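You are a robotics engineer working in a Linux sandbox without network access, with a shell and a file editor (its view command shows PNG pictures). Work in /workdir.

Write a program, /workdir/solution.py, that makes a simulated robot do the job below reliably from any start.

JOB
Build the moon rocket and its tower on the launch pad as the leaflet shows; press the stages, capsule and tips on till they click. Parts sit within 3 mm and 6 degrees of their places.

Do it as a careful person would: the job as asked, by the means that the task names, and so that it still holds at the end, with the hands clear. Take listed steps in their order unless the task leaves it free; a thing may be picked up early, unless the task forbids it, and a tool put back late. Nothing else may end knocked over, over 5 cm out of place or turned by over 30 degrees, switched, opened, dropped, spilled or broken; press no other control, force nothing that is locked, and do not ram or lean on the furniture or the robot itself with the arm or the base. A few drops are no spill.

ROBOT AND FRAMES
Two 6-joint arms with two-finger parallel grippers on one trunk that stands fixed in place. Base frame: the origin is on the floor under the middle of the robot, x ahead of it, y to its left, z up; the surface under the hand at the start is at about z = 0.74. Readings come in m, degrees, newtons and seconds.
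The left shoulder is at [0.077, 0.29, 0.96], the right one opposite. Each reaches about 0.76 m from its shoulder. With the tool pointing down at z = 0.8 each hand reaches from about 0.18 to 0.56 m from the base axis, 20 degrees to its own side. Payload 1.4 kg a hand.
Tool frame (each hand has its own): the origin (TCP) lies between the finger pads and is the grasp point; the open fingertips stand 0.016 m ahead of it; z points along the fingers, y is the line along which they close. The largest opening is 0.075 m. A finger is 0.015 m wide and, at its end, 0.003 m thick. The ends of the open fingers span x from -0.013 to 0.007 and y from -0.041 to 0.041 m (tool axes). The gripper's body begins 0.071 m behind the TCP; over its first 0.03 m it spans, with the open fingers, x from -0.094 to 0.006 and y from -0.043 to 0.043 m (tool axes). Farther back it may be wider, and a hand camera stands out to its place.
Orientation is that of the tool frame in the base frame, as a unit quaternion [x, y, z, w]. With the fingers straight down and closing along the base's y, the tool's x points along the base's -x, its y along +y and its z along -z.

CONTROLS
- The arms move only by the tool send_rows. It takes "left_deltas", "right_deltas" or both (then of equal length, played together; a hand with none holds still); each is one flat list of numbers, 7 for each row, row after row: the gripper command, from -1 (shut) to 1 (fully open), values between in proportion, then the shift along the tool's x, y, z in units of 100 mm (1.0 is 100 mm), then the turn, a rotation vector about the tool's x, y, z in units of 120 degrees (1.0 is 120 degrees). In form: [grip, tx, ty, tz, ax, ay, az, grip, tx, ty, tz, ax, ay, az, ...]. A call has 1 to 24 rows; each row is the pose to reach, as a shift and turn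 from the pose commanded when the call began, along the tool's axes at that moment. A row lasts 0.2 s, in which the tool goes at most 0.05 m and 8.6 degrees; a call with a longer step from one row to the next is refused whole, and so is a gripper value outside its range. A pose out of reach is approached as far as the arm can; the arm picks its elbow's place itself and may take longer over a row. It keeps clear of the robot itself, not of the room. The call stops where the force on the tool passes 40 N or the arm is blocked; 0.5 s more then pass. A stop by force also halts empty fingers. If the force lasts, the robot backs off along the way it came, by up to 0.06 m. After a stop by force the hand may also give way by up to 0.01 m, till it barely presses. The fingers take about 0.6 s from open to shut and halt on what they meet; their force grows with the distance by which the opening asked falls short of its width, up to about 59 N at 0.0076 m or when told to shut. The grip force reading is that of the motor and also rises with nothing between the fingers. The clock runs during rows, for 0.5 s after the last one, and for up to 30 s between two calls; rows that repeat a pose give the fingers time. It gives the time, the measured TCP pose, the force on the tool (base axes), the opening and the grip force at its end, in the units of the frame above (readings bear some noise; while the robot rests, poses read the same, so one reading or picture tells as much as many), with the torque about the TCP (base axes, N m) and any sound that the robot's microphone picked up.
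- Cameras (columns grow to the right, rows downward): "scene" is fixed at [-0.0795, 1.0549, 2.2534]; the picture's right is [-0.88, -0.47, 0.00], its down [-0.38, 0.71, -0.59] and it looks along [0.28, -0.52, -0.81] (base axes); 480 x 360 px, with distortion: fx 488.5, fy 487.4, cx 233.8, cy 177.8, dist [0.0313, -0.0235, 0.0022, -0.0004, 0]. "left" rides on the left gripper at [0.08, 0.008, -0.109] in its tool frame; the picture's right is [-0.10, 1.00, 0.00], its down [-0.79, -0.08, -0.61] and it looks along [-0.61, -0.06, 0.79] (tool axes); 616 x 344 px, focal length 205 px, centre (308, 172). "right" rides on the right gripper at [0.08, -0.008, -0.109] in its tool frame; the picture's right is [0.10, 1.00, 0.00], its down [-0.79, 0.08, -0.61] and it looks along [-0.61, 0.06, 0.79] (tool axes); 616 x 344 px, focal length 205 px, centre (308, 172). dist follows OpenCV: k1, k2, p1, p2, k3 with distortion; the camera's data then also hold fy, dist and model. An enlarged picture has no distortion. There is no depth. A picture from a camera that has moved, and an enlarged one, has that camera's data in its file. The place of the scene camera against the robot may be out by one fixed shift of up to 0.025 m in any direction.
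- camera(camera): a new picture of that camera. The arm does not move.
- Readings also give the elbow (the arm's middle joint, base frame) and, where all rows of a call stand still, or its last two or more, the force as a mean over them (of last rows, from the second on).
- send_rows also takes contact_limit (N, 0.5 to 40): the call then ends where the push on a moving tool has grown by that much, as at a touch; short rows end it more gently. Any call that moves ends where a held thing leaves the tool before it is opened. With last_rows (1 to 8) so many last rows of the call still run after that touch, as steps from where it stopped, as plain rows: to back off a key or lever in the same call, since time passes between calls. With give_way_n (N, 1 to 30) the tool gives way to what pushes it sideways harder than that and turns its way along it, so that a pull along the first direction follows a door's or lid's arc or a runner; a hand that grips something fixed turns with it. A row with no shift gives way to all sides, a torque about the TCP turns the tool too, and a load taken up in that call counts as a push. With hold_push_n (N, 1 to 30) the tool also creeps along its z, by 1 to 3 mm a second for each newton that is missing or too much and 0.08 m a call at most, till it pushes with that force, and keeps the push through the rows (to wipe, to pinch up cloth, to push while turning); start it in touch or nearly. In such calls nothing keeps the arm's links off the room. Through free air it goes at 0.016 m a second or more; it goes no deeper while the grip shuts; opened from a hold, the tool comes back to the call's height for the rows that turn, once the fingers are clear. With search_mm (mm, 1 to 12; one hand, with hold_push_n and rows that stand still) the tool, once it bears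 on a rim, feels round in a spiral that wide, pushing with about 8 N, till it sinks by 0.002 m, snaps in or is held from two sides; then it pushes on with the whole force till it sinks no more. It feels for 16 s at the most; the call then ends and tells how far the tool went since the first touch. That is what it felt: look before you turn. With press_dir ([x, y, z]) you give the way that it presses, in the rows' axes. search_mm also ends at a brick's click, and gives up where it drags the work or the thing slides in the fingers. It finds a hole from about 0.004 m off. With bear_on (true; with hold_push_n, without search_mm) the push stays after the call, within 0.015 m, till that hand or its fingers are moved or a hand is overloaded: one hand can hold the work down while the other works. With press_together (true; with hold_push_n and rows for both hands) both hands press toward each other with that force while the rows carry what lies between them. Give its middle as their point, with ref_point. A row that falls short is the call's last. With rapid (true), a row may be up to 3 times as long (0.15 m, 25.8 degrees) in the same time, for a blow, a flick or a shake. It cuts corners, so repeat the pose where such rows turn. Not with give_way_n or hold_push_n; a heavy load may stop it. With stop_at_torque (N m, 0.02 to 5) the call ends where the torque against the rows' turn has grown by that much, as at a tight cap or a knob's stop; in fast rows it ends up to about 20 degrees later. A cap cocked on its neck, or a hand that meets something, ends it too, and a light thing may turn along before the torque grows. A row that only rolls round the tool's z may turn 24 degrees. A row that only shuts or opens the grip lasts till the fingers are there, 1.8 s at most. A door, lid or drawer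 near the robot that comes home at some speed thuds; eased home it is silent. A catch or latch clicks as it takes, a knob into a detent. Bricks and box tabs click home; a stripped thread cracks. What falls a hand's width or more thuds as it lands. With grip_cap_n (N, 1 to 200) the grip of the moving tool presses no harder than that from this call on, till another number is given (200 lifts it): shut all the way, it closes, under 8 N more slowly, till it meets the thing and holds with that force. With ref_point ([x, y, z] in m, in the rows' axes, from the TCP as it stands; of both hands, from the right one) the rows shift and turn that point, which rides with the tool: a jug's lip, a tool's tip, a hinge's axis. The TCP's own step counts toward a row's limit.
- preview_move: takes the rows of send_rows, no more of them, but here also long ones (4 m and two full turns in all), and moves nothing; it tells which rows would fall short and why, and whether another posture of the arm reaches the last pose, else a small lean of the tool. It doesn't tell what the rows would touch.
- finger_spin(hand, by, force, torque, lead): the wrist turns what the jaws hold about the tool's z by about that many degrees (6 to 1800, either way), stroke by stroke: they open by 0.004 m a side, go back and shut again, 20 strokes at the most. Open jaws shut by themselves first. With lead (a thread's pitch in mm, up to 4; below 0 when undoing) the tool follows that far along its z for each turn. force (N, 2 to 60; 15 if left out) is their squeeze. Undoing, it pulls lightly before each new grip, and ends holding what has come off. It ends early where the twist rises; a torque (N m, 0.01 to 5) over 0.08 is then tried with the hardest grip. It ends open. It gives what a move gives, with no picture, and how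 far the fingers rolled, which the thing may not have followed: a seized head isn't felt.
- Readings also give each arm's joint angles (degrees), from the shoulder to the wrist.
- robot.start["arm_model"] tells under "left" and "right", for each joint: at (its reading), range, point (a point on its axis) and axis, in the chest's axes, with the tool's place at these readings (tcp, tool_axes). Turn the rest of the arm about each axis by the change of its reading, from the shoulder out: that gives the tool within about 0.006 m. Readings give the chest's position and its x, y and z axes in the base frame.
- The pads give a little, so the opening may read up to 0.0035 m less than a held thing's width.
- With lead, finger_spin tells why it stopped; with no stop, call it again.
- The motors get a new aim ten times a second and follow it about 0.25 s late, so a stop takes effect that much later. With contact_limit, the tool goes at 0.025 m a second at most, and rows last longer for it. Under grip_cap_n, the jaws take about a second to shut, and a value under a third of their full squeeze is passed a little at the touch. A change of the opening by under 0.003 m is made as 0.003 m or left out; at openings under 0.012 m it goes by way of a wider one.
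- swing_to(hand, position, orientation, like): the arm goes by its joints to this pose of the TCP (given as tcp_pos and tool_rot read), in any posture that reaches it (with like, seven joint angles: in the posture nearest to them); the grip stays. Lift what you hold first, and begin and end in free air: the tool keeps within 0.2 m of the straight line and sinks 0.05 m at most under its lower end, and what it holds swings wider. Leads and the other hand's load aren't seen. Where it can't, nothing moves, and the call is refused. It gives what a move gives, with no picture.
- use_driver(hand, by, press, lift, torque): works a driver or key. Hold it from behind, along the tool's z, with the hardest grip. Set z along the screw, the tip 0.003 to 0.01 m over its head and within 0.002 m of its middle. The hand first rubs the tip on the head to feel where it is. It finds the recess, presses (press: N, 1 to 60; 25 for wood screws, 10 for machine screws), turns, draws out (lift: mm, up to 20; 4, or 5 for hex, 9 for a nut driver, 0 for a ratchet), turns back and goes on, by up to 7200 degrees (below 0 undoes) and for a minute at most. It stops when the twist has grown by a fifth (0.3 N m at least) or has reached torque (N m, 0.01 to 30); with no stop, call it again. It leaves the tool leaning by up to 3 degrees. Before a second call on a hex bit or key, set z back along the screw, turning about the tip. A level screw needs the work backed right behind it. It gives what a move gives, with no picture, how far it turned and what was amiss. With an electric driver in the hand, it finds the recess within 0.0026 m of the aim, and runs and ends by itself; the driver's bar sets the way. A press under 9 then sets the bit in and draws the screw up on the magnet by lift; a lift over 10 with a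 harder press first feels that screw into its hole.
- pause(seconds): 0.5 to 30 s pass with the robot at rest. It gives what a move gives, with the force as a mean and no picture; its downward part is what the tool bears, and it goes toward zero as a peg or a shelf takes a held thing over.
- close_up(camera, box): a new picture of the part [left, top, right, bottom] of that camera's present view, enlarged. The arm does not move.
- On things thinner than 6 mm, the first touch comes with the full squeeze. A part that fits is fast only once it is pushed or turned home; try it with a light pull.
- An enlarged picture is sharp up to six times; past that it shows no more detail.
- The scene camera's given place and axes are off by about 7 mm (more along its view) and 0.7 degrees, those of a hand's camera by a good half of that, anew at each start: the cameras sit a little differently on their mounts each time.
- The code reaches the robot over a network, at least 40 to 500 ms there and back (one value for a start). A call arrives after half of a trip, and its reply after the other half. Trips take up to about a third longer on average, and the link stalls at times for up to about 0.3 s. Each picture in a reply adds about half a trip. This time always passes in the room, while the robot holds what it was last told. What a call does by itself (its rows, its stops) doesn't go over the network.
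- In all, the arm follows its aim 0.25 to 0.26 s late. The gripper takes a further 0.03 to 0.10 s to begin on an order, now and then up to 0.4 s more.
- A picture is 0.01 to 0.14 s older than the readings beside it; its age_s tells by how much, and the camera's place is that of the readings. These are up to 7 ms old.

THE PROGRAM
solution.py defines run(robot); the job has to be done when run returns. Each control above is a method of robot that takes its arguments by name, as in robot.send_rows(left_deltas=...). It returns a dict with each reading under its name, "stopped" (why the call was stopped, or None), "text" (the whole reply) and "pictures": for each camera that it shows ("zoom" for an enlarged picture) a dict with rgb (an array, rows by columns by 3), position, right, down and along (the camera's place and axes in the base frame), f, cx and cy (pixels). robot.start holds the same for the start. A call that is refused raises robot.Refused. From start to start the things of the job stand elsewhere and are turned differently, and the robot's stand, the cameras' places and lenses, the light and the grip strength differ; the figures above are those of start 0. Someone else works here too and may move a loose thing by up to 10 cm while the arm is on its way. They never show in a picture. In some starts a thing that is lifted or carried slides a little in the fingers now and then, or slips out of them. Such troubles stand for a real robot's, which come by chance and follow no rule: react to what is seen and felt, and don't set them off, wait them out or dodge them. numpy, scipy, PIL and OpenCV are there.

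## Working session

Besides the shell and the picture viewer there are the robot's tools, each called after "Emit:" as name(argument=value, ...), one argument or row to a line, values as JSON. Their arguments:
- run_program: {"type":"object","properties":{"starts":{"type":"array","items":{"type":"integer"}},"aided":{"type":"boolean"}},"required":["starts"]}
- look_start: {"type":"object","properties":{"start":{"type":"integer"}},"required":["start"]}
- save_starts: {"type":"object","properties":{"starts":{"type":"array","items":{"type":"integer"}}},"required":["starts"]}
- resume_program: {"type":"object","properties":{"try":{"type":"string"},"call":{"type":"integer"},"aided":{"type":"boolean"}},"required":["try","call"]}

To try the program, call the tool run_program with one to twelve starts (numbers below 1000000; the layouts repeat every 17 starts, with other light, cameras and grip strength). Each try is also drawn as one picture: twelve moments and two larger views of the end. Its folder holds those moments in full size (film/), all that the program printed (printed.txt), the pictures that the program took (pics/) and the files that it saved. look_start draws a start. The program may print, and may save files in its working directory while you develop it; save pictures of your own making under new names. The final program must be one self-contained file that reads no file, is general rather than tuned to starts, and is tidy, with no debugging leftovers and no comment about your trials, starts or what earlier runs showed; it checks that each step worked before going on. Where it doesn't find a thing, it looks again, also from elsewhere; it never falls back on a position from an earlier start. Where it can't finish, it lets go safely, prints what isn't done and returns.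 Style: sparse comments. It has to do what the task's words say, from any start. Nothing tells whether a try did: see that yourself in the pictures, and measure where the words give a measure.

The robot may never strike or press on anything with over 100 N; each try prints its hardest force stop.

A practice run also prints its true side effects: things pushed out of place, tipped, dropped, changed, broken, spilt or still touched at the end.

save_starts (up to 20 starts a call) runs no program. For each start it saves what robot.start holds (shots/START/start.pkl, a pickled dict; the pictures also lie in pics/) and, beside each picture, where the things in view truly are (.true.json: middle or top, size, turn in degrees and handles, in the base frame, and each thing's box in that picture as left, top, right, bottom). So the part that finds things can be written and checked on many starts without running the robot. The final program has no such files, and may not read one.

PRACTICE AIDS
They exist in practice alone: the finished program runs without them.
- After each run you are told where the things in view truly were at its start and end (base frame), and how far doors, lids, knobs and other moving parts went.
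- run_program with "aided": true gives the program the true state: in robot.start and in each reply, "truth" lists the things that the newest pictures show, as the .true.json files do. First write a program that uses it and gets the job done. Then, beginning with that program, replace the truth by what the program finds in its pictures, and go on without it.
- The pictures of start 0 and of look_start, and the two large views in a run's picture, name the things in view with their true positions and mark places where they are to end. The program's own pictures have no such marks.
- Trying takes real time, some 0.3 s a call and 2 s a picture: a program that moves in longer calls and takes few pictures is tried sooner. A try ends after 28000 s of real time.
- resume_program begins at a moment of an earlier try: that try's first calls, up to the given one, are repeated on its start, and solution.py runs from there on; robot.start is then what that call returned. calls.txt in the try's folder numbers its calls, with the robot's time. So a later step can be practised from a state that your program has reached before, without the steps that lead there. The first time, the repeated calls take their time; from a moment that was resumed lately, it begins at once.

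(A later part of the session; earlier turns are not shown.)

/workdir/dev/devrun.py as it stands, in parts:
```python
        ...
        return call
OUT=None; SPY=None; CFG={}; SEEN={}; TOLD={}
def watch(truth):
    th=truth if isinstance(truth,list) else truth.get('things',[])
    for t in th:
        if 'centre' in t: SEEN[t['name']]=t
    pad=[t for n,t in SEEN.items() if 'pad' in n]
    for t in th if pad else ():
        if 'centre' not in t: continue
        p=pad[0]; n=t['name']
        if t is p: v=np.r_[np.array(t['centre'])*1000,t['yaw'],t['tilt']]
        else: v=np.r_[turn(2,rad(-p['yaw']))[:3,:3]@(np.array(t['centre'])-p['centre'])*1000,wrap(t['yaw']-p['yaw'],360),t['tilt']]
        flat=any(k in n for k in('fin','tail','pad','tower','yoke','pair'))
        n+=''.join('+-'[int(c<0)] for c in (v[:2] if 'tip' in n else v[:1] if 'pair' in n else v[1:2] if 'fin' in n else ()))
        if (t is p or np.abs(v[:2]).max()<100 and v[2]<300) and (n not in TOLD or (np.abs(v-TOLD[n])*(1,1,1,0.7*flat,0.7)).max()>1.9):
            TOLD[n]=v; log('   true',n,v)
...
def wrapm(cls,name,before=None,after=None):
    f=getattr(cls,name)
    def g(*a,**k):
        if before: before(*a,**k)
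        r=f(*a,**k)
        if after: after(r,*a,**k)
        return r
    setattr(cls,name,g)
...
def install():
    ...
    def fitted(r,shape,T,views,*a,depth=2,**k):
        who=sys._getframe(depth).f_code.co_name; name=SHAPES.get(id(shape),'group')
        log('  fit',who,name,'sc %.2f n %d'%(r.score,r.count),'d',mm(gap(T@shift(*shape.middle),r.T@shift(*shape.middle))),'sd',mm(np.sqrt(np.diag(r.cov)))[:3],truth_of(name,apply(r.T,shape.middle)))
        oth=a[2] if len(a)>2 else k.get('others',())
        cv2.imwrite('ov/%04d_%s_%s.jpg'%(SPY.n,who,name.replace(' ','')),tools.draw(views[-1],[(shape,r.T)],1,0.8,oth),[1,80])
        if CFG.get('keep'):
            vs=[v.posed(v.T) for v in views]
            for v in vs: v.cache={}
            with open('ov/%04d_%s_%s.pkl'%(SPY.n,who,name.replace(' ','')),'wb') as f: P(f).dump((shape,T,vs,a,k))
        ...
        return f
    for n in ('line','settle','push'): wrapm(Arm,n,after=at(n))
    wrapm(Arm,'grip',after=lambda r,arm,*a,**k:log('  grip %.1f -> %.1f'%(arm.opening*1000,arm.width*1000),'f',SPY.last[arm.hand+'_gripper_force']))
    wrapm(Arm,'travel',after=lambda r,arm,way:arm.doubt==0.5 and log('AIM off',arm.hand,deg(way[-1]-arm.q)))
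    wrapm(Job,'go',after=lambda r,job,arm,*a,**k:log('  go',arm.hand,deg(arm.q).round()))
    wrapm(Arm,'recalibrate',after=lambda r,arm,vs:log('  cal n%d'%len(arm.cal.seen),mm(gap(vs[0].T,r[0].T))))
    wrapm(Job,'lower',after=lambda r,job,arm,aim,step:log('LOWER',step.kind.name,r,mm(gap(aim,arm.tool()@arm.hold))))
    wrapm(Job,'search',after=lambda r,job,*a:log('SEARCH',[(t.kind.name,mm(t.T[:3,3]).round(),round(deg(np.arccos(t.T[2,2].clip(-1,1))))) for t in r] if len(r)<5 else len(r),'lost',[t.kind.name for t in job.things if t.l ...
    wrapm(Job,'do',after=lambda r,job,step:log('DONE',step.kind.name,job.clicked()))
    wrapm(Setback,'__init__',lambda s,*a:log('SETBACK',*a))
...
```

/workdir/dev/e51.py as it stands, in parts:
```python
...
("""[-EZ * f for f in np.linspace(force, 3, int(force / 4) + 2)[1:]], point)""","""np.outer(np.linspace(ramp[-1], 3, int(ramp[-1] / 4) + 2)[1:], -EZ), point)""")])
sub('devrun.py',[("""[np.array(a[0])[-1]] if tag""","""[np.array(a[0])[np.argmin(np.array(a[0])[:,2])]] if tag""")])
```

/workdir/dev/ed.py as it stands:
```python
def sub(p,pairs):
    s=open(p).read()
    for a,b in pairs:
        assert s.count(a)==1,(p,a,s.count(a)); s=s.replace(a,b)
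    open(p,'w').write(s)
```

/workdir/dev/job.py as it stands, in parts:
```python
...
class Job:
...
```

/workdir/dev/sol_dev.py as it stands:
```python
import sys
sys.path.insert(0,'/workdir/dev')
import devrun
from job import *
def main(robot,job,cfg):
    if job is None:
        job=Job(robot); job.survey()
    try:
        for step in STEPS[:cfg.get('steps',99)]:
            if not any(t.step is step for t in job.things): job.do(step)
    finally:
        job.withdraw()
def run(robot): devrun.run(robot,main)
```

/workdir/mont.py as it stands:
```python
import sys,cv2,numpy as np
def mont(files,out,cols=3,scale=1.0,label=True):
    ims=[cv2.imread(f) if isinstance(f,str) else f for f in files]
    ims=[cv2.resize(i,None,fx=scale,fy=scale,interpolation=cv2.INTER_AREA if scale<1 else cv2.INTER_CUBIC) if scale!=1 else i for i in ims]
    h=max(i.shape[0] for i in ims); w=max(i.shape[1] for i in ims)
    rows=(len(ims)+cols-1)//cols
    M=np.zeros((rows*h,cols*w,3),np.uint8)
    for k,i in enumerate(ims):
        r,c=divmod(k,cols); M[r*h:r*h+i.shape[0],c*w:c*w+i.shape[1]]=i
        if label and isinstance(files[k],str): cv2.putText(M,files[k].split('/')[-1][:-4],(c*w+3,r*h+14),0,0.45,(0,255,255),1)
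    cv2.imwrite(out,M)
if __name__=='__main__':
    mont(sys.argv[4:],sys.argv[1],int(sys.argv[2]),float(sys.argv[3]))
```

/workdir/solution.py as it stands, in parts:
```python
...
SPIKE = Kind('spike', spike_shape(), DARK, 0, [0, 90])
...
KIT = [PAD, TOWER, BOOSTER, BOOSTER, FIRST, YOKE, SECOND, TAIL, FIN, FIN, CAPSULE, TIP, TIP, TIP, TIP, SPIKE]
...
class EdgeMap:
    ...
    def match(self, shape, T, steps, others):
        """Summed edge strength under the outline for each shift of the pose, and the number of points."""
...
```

Emit:
run_program(
  starts=[100,101,106,107,109,116],
  aided=false,
)

```text
start 100: the program ran to its end; ended at 1354 s after 828 calls; force stops 0; side effects: none; picture: runs/042_start100/film.png
truly, at the start (base frame, m): launch pad middle [0.394, 0.022, 0.764], turned 170.0 degrees; tail unit middle [0.58, 0.066, 0.772], turned 59.0 degrees; tail fin middle [0.372, 0.31, 0.775], turned -90.0 degrees; short booster pair middle [0.336, 0.26, 0.816], turned -166.0 degrees; tail fin middle [0.372, 0.385, 0.775], turned -90.0 degrees; short booster pair middle [0.554, 0.548, 0.752], turned 156.0 degrees; booster yoke middle [0.344, -0.142, 0.755], turned -48.0 degrees; launch tower middle [0.562, -0.125, 0.833], turned -90.0 degrees; first stage middle [0.488, 0.299, 0.77], turned 79.0 degrees; red booster tip middle [0.493, -0.319, 0.759], turned -98.0 degrees; red booster tip middle [0.611, -0.193, 0.759], turned 14.0 degrees; red booster tip middle [0.511, -0.113, 0.759], turned 122.0 degrees; red booster tip middle [0.315, -0.249, 0.759], turned -14.0 degrees; second stage middle [0.586, 0.149, 0.768], turned 30.0 degrees; crew capsule middle [0.602, -0.25, 0.765], turned 18.0 degrees; nose spike middle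 [0.509, -0.362, 0.747], turned -41.0 degrees
truly, at the end (base frame, m): launch pad middle [0.394, 0.022, 0.764], turned 170.0 degrees; tail unit middle [0.394, 0.022, 0.79], turned -10.0 degrees; tail fin middle [0.387, -0.013, 0.794], turned 170.0 degrees; short booster pair middle [0.358, 0.029, 0.834], turned 169.0 degrees; tail fin middle [0.4, 0.058, 0.794], turned -11.0 degrees; short booster pair middle [0.429, 0.016, 0.834], turned -10.0 degrees; booster yoke middle [0.394, 0.022, 0.895], turned -10.0 degrees; launch tower middle [0.308, -0.013, 0.851], turned -10.0 degrees; first stage middle [0.394, 0.022, 0.859], turned 53.0 degrees; red booster tip middle [0.355, 0.012, 0.91], turned -81.0 degrees; red booster tip middle [0.362, 0.046, 0.91], turned 88.0 degrees; red booster tip middle [0.432, 0.033, 0.91], turned 101.0 degrees; red booster tip middle [0.426, -0.001, 0.91], turned -87.0 degrees; second stage middle [0.394, 0.022, 0.93], turned -79.0 degrees; crew capsule middle [0.394, 0.022, 0.965], turned 66.0 degrees; nose spike middle [0.394, 0.022, 0.991], turned 77.0 degrees
The rocket and its tower stand on the pad.

start 101: the program ran to its end; ended at 1282 s after 873 calls; force stops 0; side effects: none; picture: runs/042_start101/film.png
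truly, at the start (base frame, m): launch pad middle [0.547, 0.084, 0.764], turned -143.0 degrees; tail unit middle [0.656, 0.251, 0.772], turned -92.0 degrees; tail fin middle [0.422, 0.31, 0.775], turned -90.0 degrees; short booster pair middle [0.375, 0.143, 0.816], turned -55.0 degrees; tail fin middle [0.422, 0.385, 0.775], turned -90.0 degrees; short booster pair middle [0.644, 0.386, 0.816], turned -35.0 degrees; booster yoke middle [0.344, -0.11, 0.754], turned -99.0 degrees; launch tower middle [0.612, -0.125, 0.833], turned -90.0 degrees; first stage middle [0.496, 0.313, 0.77], turned 162.0 degrees; red booster tip middle [0.368, 0.007, 0.759], turned -174.0 degrees; red booster tip middle [0.441, -0.186, 0.759], turned -58.0 degrees; red booster tip middle [0.538, -0.302, 0.759], turned 1.0 degrees; red booster tip middle [0.401, -0.235, 0.759], turned -149.0 degrees; second stage middle [0.622, -0.206, 0.768], turned -8.0 degrees; crew capsule middle [0.558, -0.365, 0.761], turned 113.0 degrees; nose spike middle [0.555, -0.238, 0.755], turned 5.0 degrees
truly, at the end (base frame, m): launch pad middle [0.547, 0.084, 0.764], turned -143.0 degrees; tail unit middle [0.547, 0.084, 0.79], turned -143.0 degrees; tail fin middle [0.569, 0.055, 0.794], turned -143.0 degrees; short booster pair middle [0.518, 0.063, 0.834], turned -143.0 degrees; tail fin middle [0.525, 0.113, 0.794], turned 38.0 degrees; short booster pair middle [0.575, 0.106, 0.834], turned -143.0 degrees; booster yoke middle [0.547, 0.084, 0.895], turned 37.0 degrees; launch tower middle [0.515, -0.003, 0.851], turned -53.0 degrees; first stage middle [0.547, 0.084, 0.859], turned 121.0 degrees; red booster tip middle [0.565, 0.119, 0.91], turned 107.0 degrees; red booster tip middle [0.586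, 0.092, 0.91], turned 38.0 degrees; red booster tip middle [0.529, 0.049, 0.91], turned -125.0 degrees; red booster tip middle [0.508, 0.076, 0.91], turned 158.0 degrees; second stage middle [0.547, 0.084, 0.93], turned -133.0 degrees; crew capsule middle [0.547, 0.084, 0.965], turned -135.0 degrees; nose spike middle [0.547, 0.084, 0.991], turned -121.0 degrees
The rocket and its tower stand on the pad.

start 106: the program ran to its end; ended at 1238 s after 868 calls; force stops 0; side effects: none; picture: runs/042_start106/film.png
truly, at the start (base frame, m): launch pad middle [0.412, 0.013, 0.764], turned -12.0 degrees; tail unit middle [0.594, 0.13, 0.772], turned 108.0 degrees; tail fin middle [0.376, 0.251, 0.775], turned -90.0 degrees; short booster pair middle [0.321, 0.2, 0.816], turned 174.0 degrees; tail fin middle [0.376, 0.326, 0.775], turned -90.0 degrees; short booster pair middle [0.596, 0.272, 0.816], turned 177.0 degrees; booster yoke middle [0.315, -0.165, 0.755], turned 128.0 degrees; launch tower middle [0.569, -0.183, 0.833], turned -90.0 degrees; first stage middle [0.473, 0.342, 0.77], turned 157.0 degrees; red booster tip middle [0.454, -0.224, 0.759], turned -50.0 degrees; red booster tip middle [0.421, -0.406, 0.759], turned -43.0 degrees; red booster tip middle [0.621, -0.296, 0.759], turned 38.0 degrees; red booster tip middle [0.356, -0.399, 0.759], turned 172.0 degrees; second stage middle [0.586, 0.009, 0.768], turned -66.0 degrees; crew capsule middle [0.293, -0.408, 0.761], turned 125.0 degrees; nose spike middle [0.322, -0.356, 0.755], turned 169.0 degrees
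truly, at the end (base frame, m): launch pad middle [0.412, 0.013, 0.764], turned -12.0 degrees; tail unit middle [0.412, 0.013, 0.79], turned -12.0 degrees; tail fin middle [0.418, 0.049, 0.794], turned -10.0 degrees; short booster pair middle [0.447, 0.005, 0.834], turned 168.0 degrees; tail fin middle [0.404, -0.022, 0.794], turned 168.0 degrees; short booster pair middle [0.376, 0.02, 0.834], turned 168.0 degrees; booster yoke middle [0.412, 0.013, 0.895], turned 168.0 degrees; launch tower middle [0.499, 0.045, 0.851], turned -12.0 degrees; first stage middle [0.412, 0.013, 0.859], turned 161.0 degrees; red booster tip middle [0.373, 0.004, 0.91], turned -83.0 degrees; red booster tip middle [0.451, 0.022, 0.91], turned -139.0 degrees; red booster tip middle [0.38, 0.037, 0.91], turned 104.0 degrees; red booster tip middle [0.443, -0.011, 0.91], turned -56.0 degrees; second stage middle [0.412, 0.013, 0.93], turned -74.0 degrees; crew capsule middle [0.412, 0.013, 0.965], turned 54.0 degrees; nose spike middle [0.412, 0.013, 0.991], turned -96.0 degrees
The rocket and its tower stand on the pad.

start 107: the program ran to its end; ended at 1289 s after 929 calls; force stops 0; side effects: rk tower on the floor; picture: runs/042_start107/film.png
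truly, at the start (base frame, m): launch pad middle [0.503, 0.145, 0.764], turned 165.0 degrees; tail unit middle [0.298, 0.219, 0.772], turned 88.0 degrees; tail fin middle [0.353, 0.42, 0.775], turned -89.0 degrees; short booster pair middle [0.365, 0.322, 0.816], turned -68.0 degrees; tail fin middle [0.352, 0.495, 0.775], turned -89.0 degrees; short booster pair middle [0.444, 0.416, 0.816], turned -134.0 degrees; booster yoke middle [0.332, -0.011, 0.755], turned -3.0 degrees; launch tower middle [0.552, -0.011, 0.833], turned -89.0 degrees; first stage middle [0.435, 0.545, 0.77], turned -179.0 degrees; red booster tip middle [0.275, -0.193, 0.751], turned -134.0 degrees; red booster tip middle [0.594, -0.145, 0.759], turned -138.0 degrees; red booster tip middle [0.538, -0.262, 0.751], turned -148.0 degrees; red booster tip middle [0.578, -0.205, 0.759], turned 149.0 degrees; second stage middle [0.519, -0.07, 0.768], turned -47.0 degrees; crew capsule middle [0.312, 0.102, 0.765], turned 71.0 degrees; nose spike middle [0.327, -0.253, 0.749], turned -3.0 degrees
truly, at the end (base frame, m): launch pad middle [0.503, 0.145, 0.764], turned 165.0 degrees; tail unit middle [0.503, 0.145, 0.79], turned -15.0 degrees; tail fin middle [0.493, 0.11, 0.794], turned 164.0 degrees; short booster pair middle [0.468, 0.154, 0.834], turned -15.0 degrees; tail fin middle [0.512, 0.18, 0.794], turned -15.0 degrees; short booster pair middle [0.538, 0.135, 0.834], turned 165.0 degrees; booster yoke middle [0.503, 0.145, 0.895], turned -15.0 degrees; launch tower middle [-0.028, 0.488, 0.011], turned -170.0 degrees; first stage middle [0.503, 0.145, 0.859], turned -127.0 degrees; red booster tip middle [0.472, 0.171, 0.91], turned 96.0 degrees; red booster tip middle [0.542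, 0.152, 0.91], turned 23.0 degrees; red booster tip middle [0.464, 0.138, 0.91], turned 7.0 degrees; red booster tip middle [0.533, 0.119, 0.91], turned 26.0 degrees; second stage middle [0.503, 0.145, 0.93], turned -145.0 degrees; crew capsule middle [0.503, 0.145, 0.965], turned 177.0 degrees; nose spike middle [0.503, 0.145, 0.991], turned -32.0 degrees
the launch tower does not go on; trying again
The rocket and its tower stand on the pad.

start 109: the program ran to its end; ended at 1385 s after 895 calls; force stops 0; side effects: none; picture: runs/042_start109/film.png
truly, at the start (base frame, m): launch pad middle [0.463, 0.173, 0.764], turned -1.0 degrees; tail unit middle [0.352, 0.39, 0.772], turned -4.0 degrees; tail fin middle [0.414, 0.383, 0.775], turned -91.0 degrees; short booster pair middle [0.631, 0.238, 0.816], turned 172.0 degrees; tail fin middle [0.416, 0.458, 0.775], turned -91.0 degrees; short booster pair middle [0.347, 0.62, 0.752], turned 154.0 degrees; booster yoke middle [0.427, -0.086, 0.755], turned 141.0 degrees; launch tower middle [0.595, -0.056, 0.833], turned -91.0 degrees; first stage middle [0.589, 0.394, 0.77], turned 2.0 degrees; red booster tip middle [0.618, -0.251, 0.759], turned 50.0 degrees; red booster tip middle [0.596, -0.186, 0.759], turned -153.0 degrees; red booster tip middle [0.389, 0.044, 0.759], turned -95.0 degrees; red booster tip middle [0.401, -0.172, 0.759], turned -176.0 degrees; second stage middle [0.502, -0.231, 0.768], turned -120.0 degrees; crew capsule middle [0.664, -0.158, 0.762], turned 168.0 degrees; nose spike middle [0.377, -0.232, 0.755], turned 156.0 degrees
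truly, at the end (base frame, m): launch pad middle [0.463, 0.173, 0.764], turned -1.0 degrees; tail unit middle [0.463, 0.173, 0.79], turned 179.0 degrees; tail fin middle [0.463, 0.209, 0.794], turned 0.0 degrees; short booster pair middle [0.499, 0.172, 0.834], turned 179.0 degrees; tail fin middle [0.462, 0.136, 0.794], turned 178.0 degrees; short booster pair middle [0.427, 0.173, 0.834], turned 179.0 degrees; booster yoke middle [0.463, 0.173, 0.895], turned 179.0 degrees; launch tower middle [0.542, 0.221, 0.851], turned 89.0 degrees; first stage middle [0.463, 0.173, 0.859], turned 79.0 degrees; red booster tip middle [0.499, 0.189, 0.91], turned 154.0 degrees; red booster tip middle [0.498, 0.155, 0.91], turned 180.0 degrees; red booster tip middle [0.426, 0.156, 0.91], turned 8.0 degrees; red booster tip middle [0.427, 0.19, 0.91], turned 97.0 degrees; second stage middle [0.463, 0.173, 0.93], turned -166.0 degrees; crew capsule middle [0.463, 0.173, 0.965], turned -117.0 degrees; nose spike middle [0.463, 0.173, 0.991], turned -97.0 degrees
the yoke is not where it was; trying again
The rocket and its tower stand on the pad.

start 116: the program ran to its end; ended at 1395 s after 916 calls; force stops 0; side effects: none; picture: runs/042_start116/film.png
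truly, at the start (base frame, m): launch pad middle [0.422, 0.2, 0.764], turned -90.0 degrees; tail unit middle [0.27, 0.085, 0.772], turned 6.0 degrees; tail fin middle [0.322, 0.46, 0.775], turned -90.0 degrees; short booster pair middle [0.53, 0.252, 0.816], turned -16.0 degrees; tail fin middle [0.322, 0.535, 0.775], turned -90.0 degrees; short booster pair middle [0.54, 0.476, 0.816], turned 3.0 degrees; booster yoke middle [0.549, -0.164, 0.755], turned 102.0 degrees; launch tower middle [0.512, 0.025, 0.833], turned -90.0 degrees; first stage middle [0.42, 0.509, 0.77], turned 108.0 degrees; red booster tip middle [0.636, -0.019, 0.751], turned 75.0 degrees; red booster tip middle [0.434, -0.174, 0.759], turned -84.0 degrees; red booster tip middle [0.52, 0.109, 0.759], turned -144.0 degrees; red booster tip middle [0.292, -0.071, 0.759], turned -127.0 degrees; second stage middle [0.466, 0.328, 0.768], turned -82.0 degrees; crew capsule middle [0.313, -0.135, 0.765], turned 35.0 degrees; nose spike middle [0.569, 0.01, 0.755], turned -85.0 degrees
truly, at the end (base frame, m): launch pad middle [0.422, 0.2, 0.764], turned -90.0 degrees; tail unit middle [0.422, 0.2, 0.79], turned 90.0 degrees; tail fin middle [0.458, 0.2, 0.794], turned -91.0 degrees; short booster pair middle [0.422, 0.164, 0.834], turned -89.0 degrees; tail fin middle [0.386, 0.2, 0.794], turned 90.0 degrees; short booster pair middle [0.422, 0.236, 0.834], turned -90.0 degrees; booster yoke middle [0.421, 0.2, 0.895], turned 90.0 degrees; launch tower middle [0.472, 0.122, 0.851], turned -90.0 degrees; first stage middle [0.422, 0.2, 0.859], turned -11.0 degrees; red booster tip middle [0.405, 0.164, 0.91], turned 2.0 degrees; red booster tip middle [0.439, 0.164, 0.91], turned -9.0 degrees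; red booster tip middle [0.405, 0.236, 0.91], turned 98.0 degrees; red booster tip middle [0.439, 0.236, 0.91], turned 88.0 degrees; second stage middle [0.422, 0.2, 0.93], turned 43.0 degrees; crew capsule middle [0.422, 0.2, 0.965], turned 108.0 degrees; nose spike middle [0.422, 0.2, 0.991], turned -174.0 degrees
The rocket and its tower stand on the pad.
```

```bash
cd /workdir/runs/042_start107; sed -n '815,929p' calls.txt | awk '{printf "%s:%s ", $1, substr($4,1,4)}'; echo; ls pics | grep png | tail -42 | tr '\n' ' '; grep -i "thud\|stopped" calls.txt | tail; cat printed.txt | tail -5
```

```text
815:paus 816:clos 817:clos 818:send 819:send 820:send 821:send 822:paus 823:clos 824:clos 825:send 826:send 827:send 828:paus 829:clos 830:clos 831:send 832:send 833:send 834:send 835:paus 836:clos 837:clos 838:send 839:send 840:send 841:send 842:paus 843:clos 844:clos 845:send 846:send 847:send 848:paus 849:clos 850:clos 851:send 852:send 853:send 854:paus 855:clos 856:clos 857:send 858:send 859:send 860:paus 861:clos 862:clos 863:send 864:send 865:send 866:paus 867:clos 868:clos 869:send 870:send 871:send 872:paus 873:clos 874:clos 875:send 876:send 877:send 878:send 879:send 880:send 881:paus 882:clos 883:clos 884:send 885:send 886:send 887:send 888:send 889:send 890:paus 891:clos 892:clos 893:send 894:paus 895:clos 896:send 897:send 898:send 899:send 900:send 901:paus 902:clos 903:send 904:paus 905:paus 906:clos 907:clos 908:send 909:paus 910:clos 911:clos 912:send 913:send 914:send 915:send 916:send 917:paus 918:clos 919:clos 920:send 921:send 922:send 923:send 924:send 925:send 926:send 927:paus 928:clos 929:send 
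837_zoom.png 841_zoom.png 850_zoom.png 855_zoom.png 856_zoom.png 859_zoom.png 866_zoom.png 869_zoom.png 870_zoom.png 874_zoom.png 875_zoom.png 881_zoom.png 882_zoom.png 887_zoom.png 888_zoom.png 894_zoom.png 895_zoom.png 902_zoom.png 903_zoom.png 908_zoom.png 909_zoom.png 914_zoom.png 915_zoom.png 920_zoom.png 921_zoom.png 926_zoom.png 927_zoom.png 932_zoom.png 933_zoom.png 941_zoom.png 942_zoom.png 951_zoom.png 952_zoom.png 955_zoom.png 962_zoom.png 966_zoom.png 967_zoom.png 970_zoom.png 971_zoom.png 978_zoom.png 979_zoom.png 988_zoom.png the launch tower does not go on; trying again
The rocket and its tower stand on the pad.
```

View /workdir/runs/042_start107/film.png

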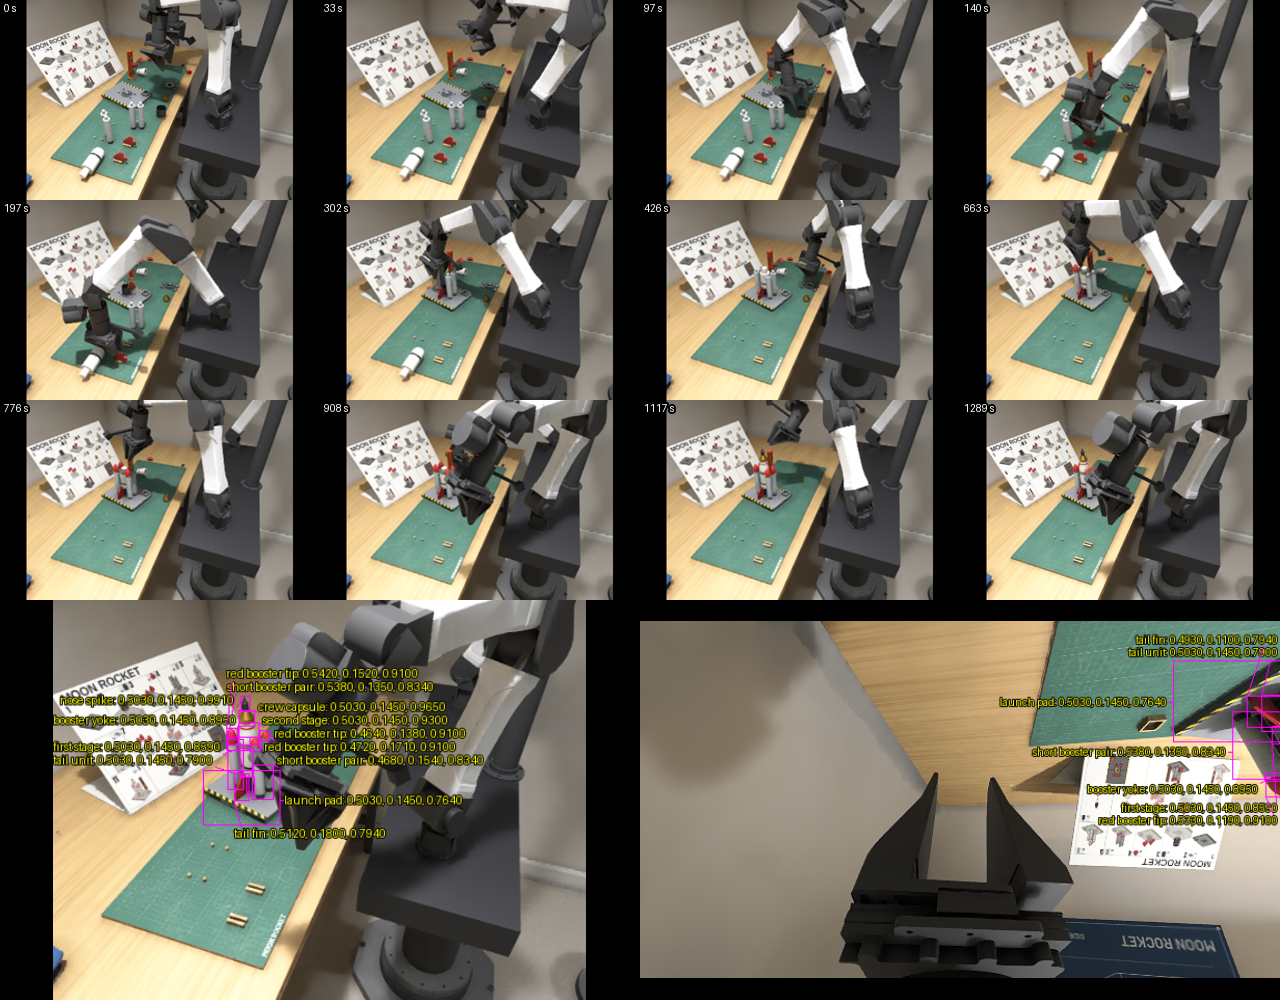

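```bash
cd /workdir; P=runs/042_start107/pics; python3 mont.py pics/a.png 3 0.8 $P/{870,875,882,903,941,952,955,967,970,971,979,988}_zoom.png 2>&1 | tail -1; ls -l runs/042_start107/film | tail -5
```

```text
-rw-r--r-- 1 agent agent 240961 Jan  1  1970 07_663s.png
-rw-r--r-- 1 agent agent 240331 Jan  1  1970 08_776s.png
-rw-r--r-- 1 agent agent 246978 Jan  1  1970 09_908s.png
-rw-r--r-- 1 agent agent 239790 Jan  1  1970 10_1117s.png
-rw-r--r-- 1 agent agent 265876 Jan  1  1970 11_1289s.png
```

View /workdir/pics/a.png

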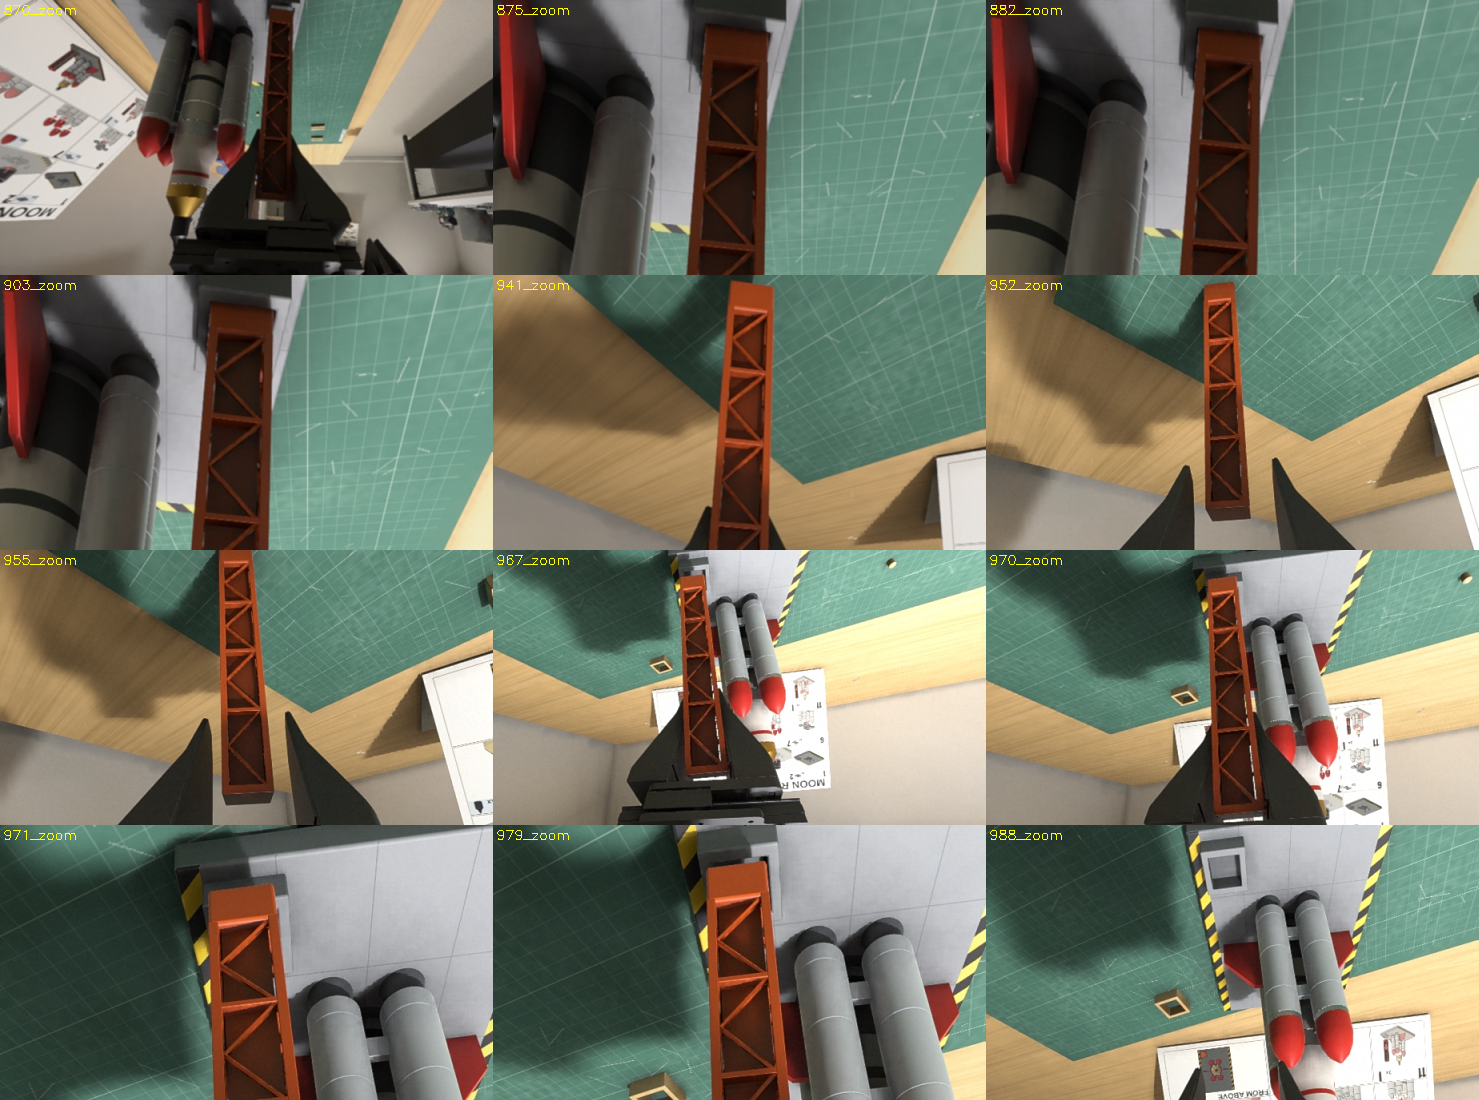

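```bash
cd /workdir/dev; cat > t44.py <<'E'
import re,glob,collections,numpy as np
d=collections.defaultdict(list)
for f in sorted(glob.glob('/workdir/runs/03[3-9]*/trace.txt')+glob.glob('/workdir/runs/04*/trace.txt')):
    best={}
    for l in open(f):
        m=re.match(r'\s*(\d+)\s+fit confirm (.*) sc (\S+) n (\d+)',l)
        if m: best[m[1],m[2]]=(float(m[3]),int(m[4]))
    for (c,k),v in best.items(): d[k].append(v)
from job import *
for k in dict.fromkeys(KIT[1:]): v=np.array(sorted(d[k.name])); print(k.name,'need %.2f'%k.need,len(v),'low',v[:7,0],'med',np.median(v[:,0]),'n',np.sort(v[:,1])[:3])
E
python3 t44.py; cat > e53.py <<'E'
from ed import sub
sub('devrun.py',[("""        if CFG.get('keep'):""","""        if CFG.get('keep') is True or NOW[0] in CFG.get('keep',()):"""),
("OUT=None;","NOW=[None]; OUT=None;"),
("""    wrapm(Job,'do',after=""","""    if CFG.get('soft') and 'start107' not in os.getcwd():
        hard=Job.press
        Job.press=lambda job,arm,T,p,F,*a:hard(job,arm,T,p,(2,) if job.step.kind is SPIKE and len(F)==3 else F,*a)
    wrapm(Job,'do',lambda job,step:NOW.__setitem__(0,step.kind.name),after="""),
("""(np.abs(v-TOLD[n])*(1,1,1,0.7*flat,0.7)).max()>1.9)""","""(np.abs(v-TOLD[n])*(1,1,1,0.7*flat,0.7)).max()>(0.4 if 'tower' in n else 1.9))"""),
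("""        if (t is p or np.abs(v[:2]).max()<100 and v[2]<300)""","""        if (t is p or NOW[0]==n=='launch tower' or np.abs(v[:2]).max()<100 and v[2]<300)""")])
E
python3 e53.py; echo '{"keep":["launch tower"],"soft":1}' > cfg.json; cp sol_dev.py ../solution.py; python3 -c "import devrun"; df -h /workdir | tail -1
```

```text
launch tower need 0.30 26 low [0.41 0.83 0.85 0.85 0.87 0.88 0.88] med 0.905 n [102. 127. 139.]
booster pair need 0.31 47 low [0.24 0.56 0.59 0.6  0.65 0.66 0.66] med 0.72 n [129. 133. 156.]
first stage need 0.32 23 low [0.55 0.61 0.65 0.65 0.67 0.68 0.7 ] med 0.73 n [ 90.  95. 103.]
yoke need 0.33 23 low [0.66 0.66 0.67 0.68 0.69 0.69 0.71] med 0.75 n [153. 176. 176.]
second stage need 0.37 22 low [0.17 0.62 0.63 0.64 0.65 0.66 0.66] med 0.68 n [145. 187. 193.]
tail unit need 0.38 24 low [0.65 0.66 0.67 0.68 0.69 0.69 0.7 ] med 0.735 n [140. 140. 140.]
fin need 0.36 48 low [0.59 0.62 0.71 0.73 0.73 0.75 0.75] med 0.82 n [15. 16. 18.]
capsule need 0.41 22 low [0.09 0.27 0.64 0.72 0.72 0.73 0.74] med 0.785 n [ 98.  99. 106.]
booster tip need 0.43 101 low [0.6  0.65 0.65 0.66 0.67 0.69 0.69] med 0.82 n [33. 43. 43.]
spike need 0.45 21 low [0.04 0.77 0.78 0.78 0.8  0.8  0.81] med 0.83 n [43. 45. 50.]
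/dev/vda        252G  9.2G   72G  12% /
```

```bash
cd /workdir; ls; cat dev/cfg.json; wc dev/*.py | tail -60; cat solution.py
```

```text
__pycache__
dev
mont.py
pics
runs
shots
solution.py
start0
{"keep":["launch tower"],"soft":1}
    27     98   1353 dev/geo.py
   549   3517  29173 dev/job.py
   214   1224   8340 dev/kin.py
   108    644   4239 dev/parts.py
   300   2642  18488 dev/plan.py
   101    302   5596 dev/rob.py
   109    746   5708 dev/room.py
    19     78    820 dev/seg.py
   242   1758  12421 dev/shapes.py
    58    223   3172 dev/smoke.py
    30     93   1256 dev/sol_crush.py
    13     37    365 dev/sol_dev.py
    27     83   1587 dev/sol_exp.py
    28    107   1582 dev/sol_poke.py
    26     72   1969 dev/t1.py
     9     36    490 dev/t10.py
    15     66    950 dev/t11.py
     7     36    418 dev/t12.py
    12     55    874 dev/t13.py
    10     25    586 dev/t14.py
    12     52    617 dev/t15.py
    16     54   1085 dev/t16.py
    27     82   1679 dev/t17.py
    19     83   1069 dev/t18.py
    13     79    811 dev/t19.py
    23     86   1009 dev/t2.py
    16     54    600 dev/t20.py
    16     55    930 dev/t21.py
    15     57    929 dev/t22.py
    12     36    822 dev/t23.py
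    13     39    828 dev/t24.py
    43    217   2866 dev/t25.py
    17     48    995 dev/t26.py
    19    126   1331 dev/t27.py
     8     32    508 dev/t28.py
    17     54    810 dev/t29.py
    10     54    743 dev/t3.py
    13     42    588 dev/t30.py
    12     61    945 dev/t31.py
    24     94   1325 dev/t32.py
    16     74    886 dev/t33.py
    18     63   1109 dev/t34.py
    15     83    803 dev/t35.py
    18     89   1053 dev/t36.py
    40    182   2775 dev/t37.py
    13     31    671 dev/t38.py
    19     91   1284 dev/t4.py
    24    106   1135 dev/t40.py
     4     14    370 dev/t41.py
    13     47    675 dev/t42.py
    16     48    697 dev/t43.py
    10     40    566 dev/t44.py
    20    100   1336 dev/t5.py
    38    238   3237 dev/t6.py
     5     18    287 dev/t7.py
    14     88   1395 dev/t8.py
    14     55   1222 dev/t9.py
    34    109   2257 dev/tools.py
   155   1123   7681 dev/vis.py
  5830  36833 317762 total
import sys
sys.path.insert(0,'/workdir/dev')
import devrun
from job import *
def main(robot,job,cfg):
    if job is None:
        job=Job(robot); job.survey()
    try:
        for step in STEPS[:cfg.get('steps',99)]:
            if not any(t.step is step for t in job.things): job.do(step)
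    finally:
        job.withdraw()
def run(robot): devrun.run(robot,main)
```

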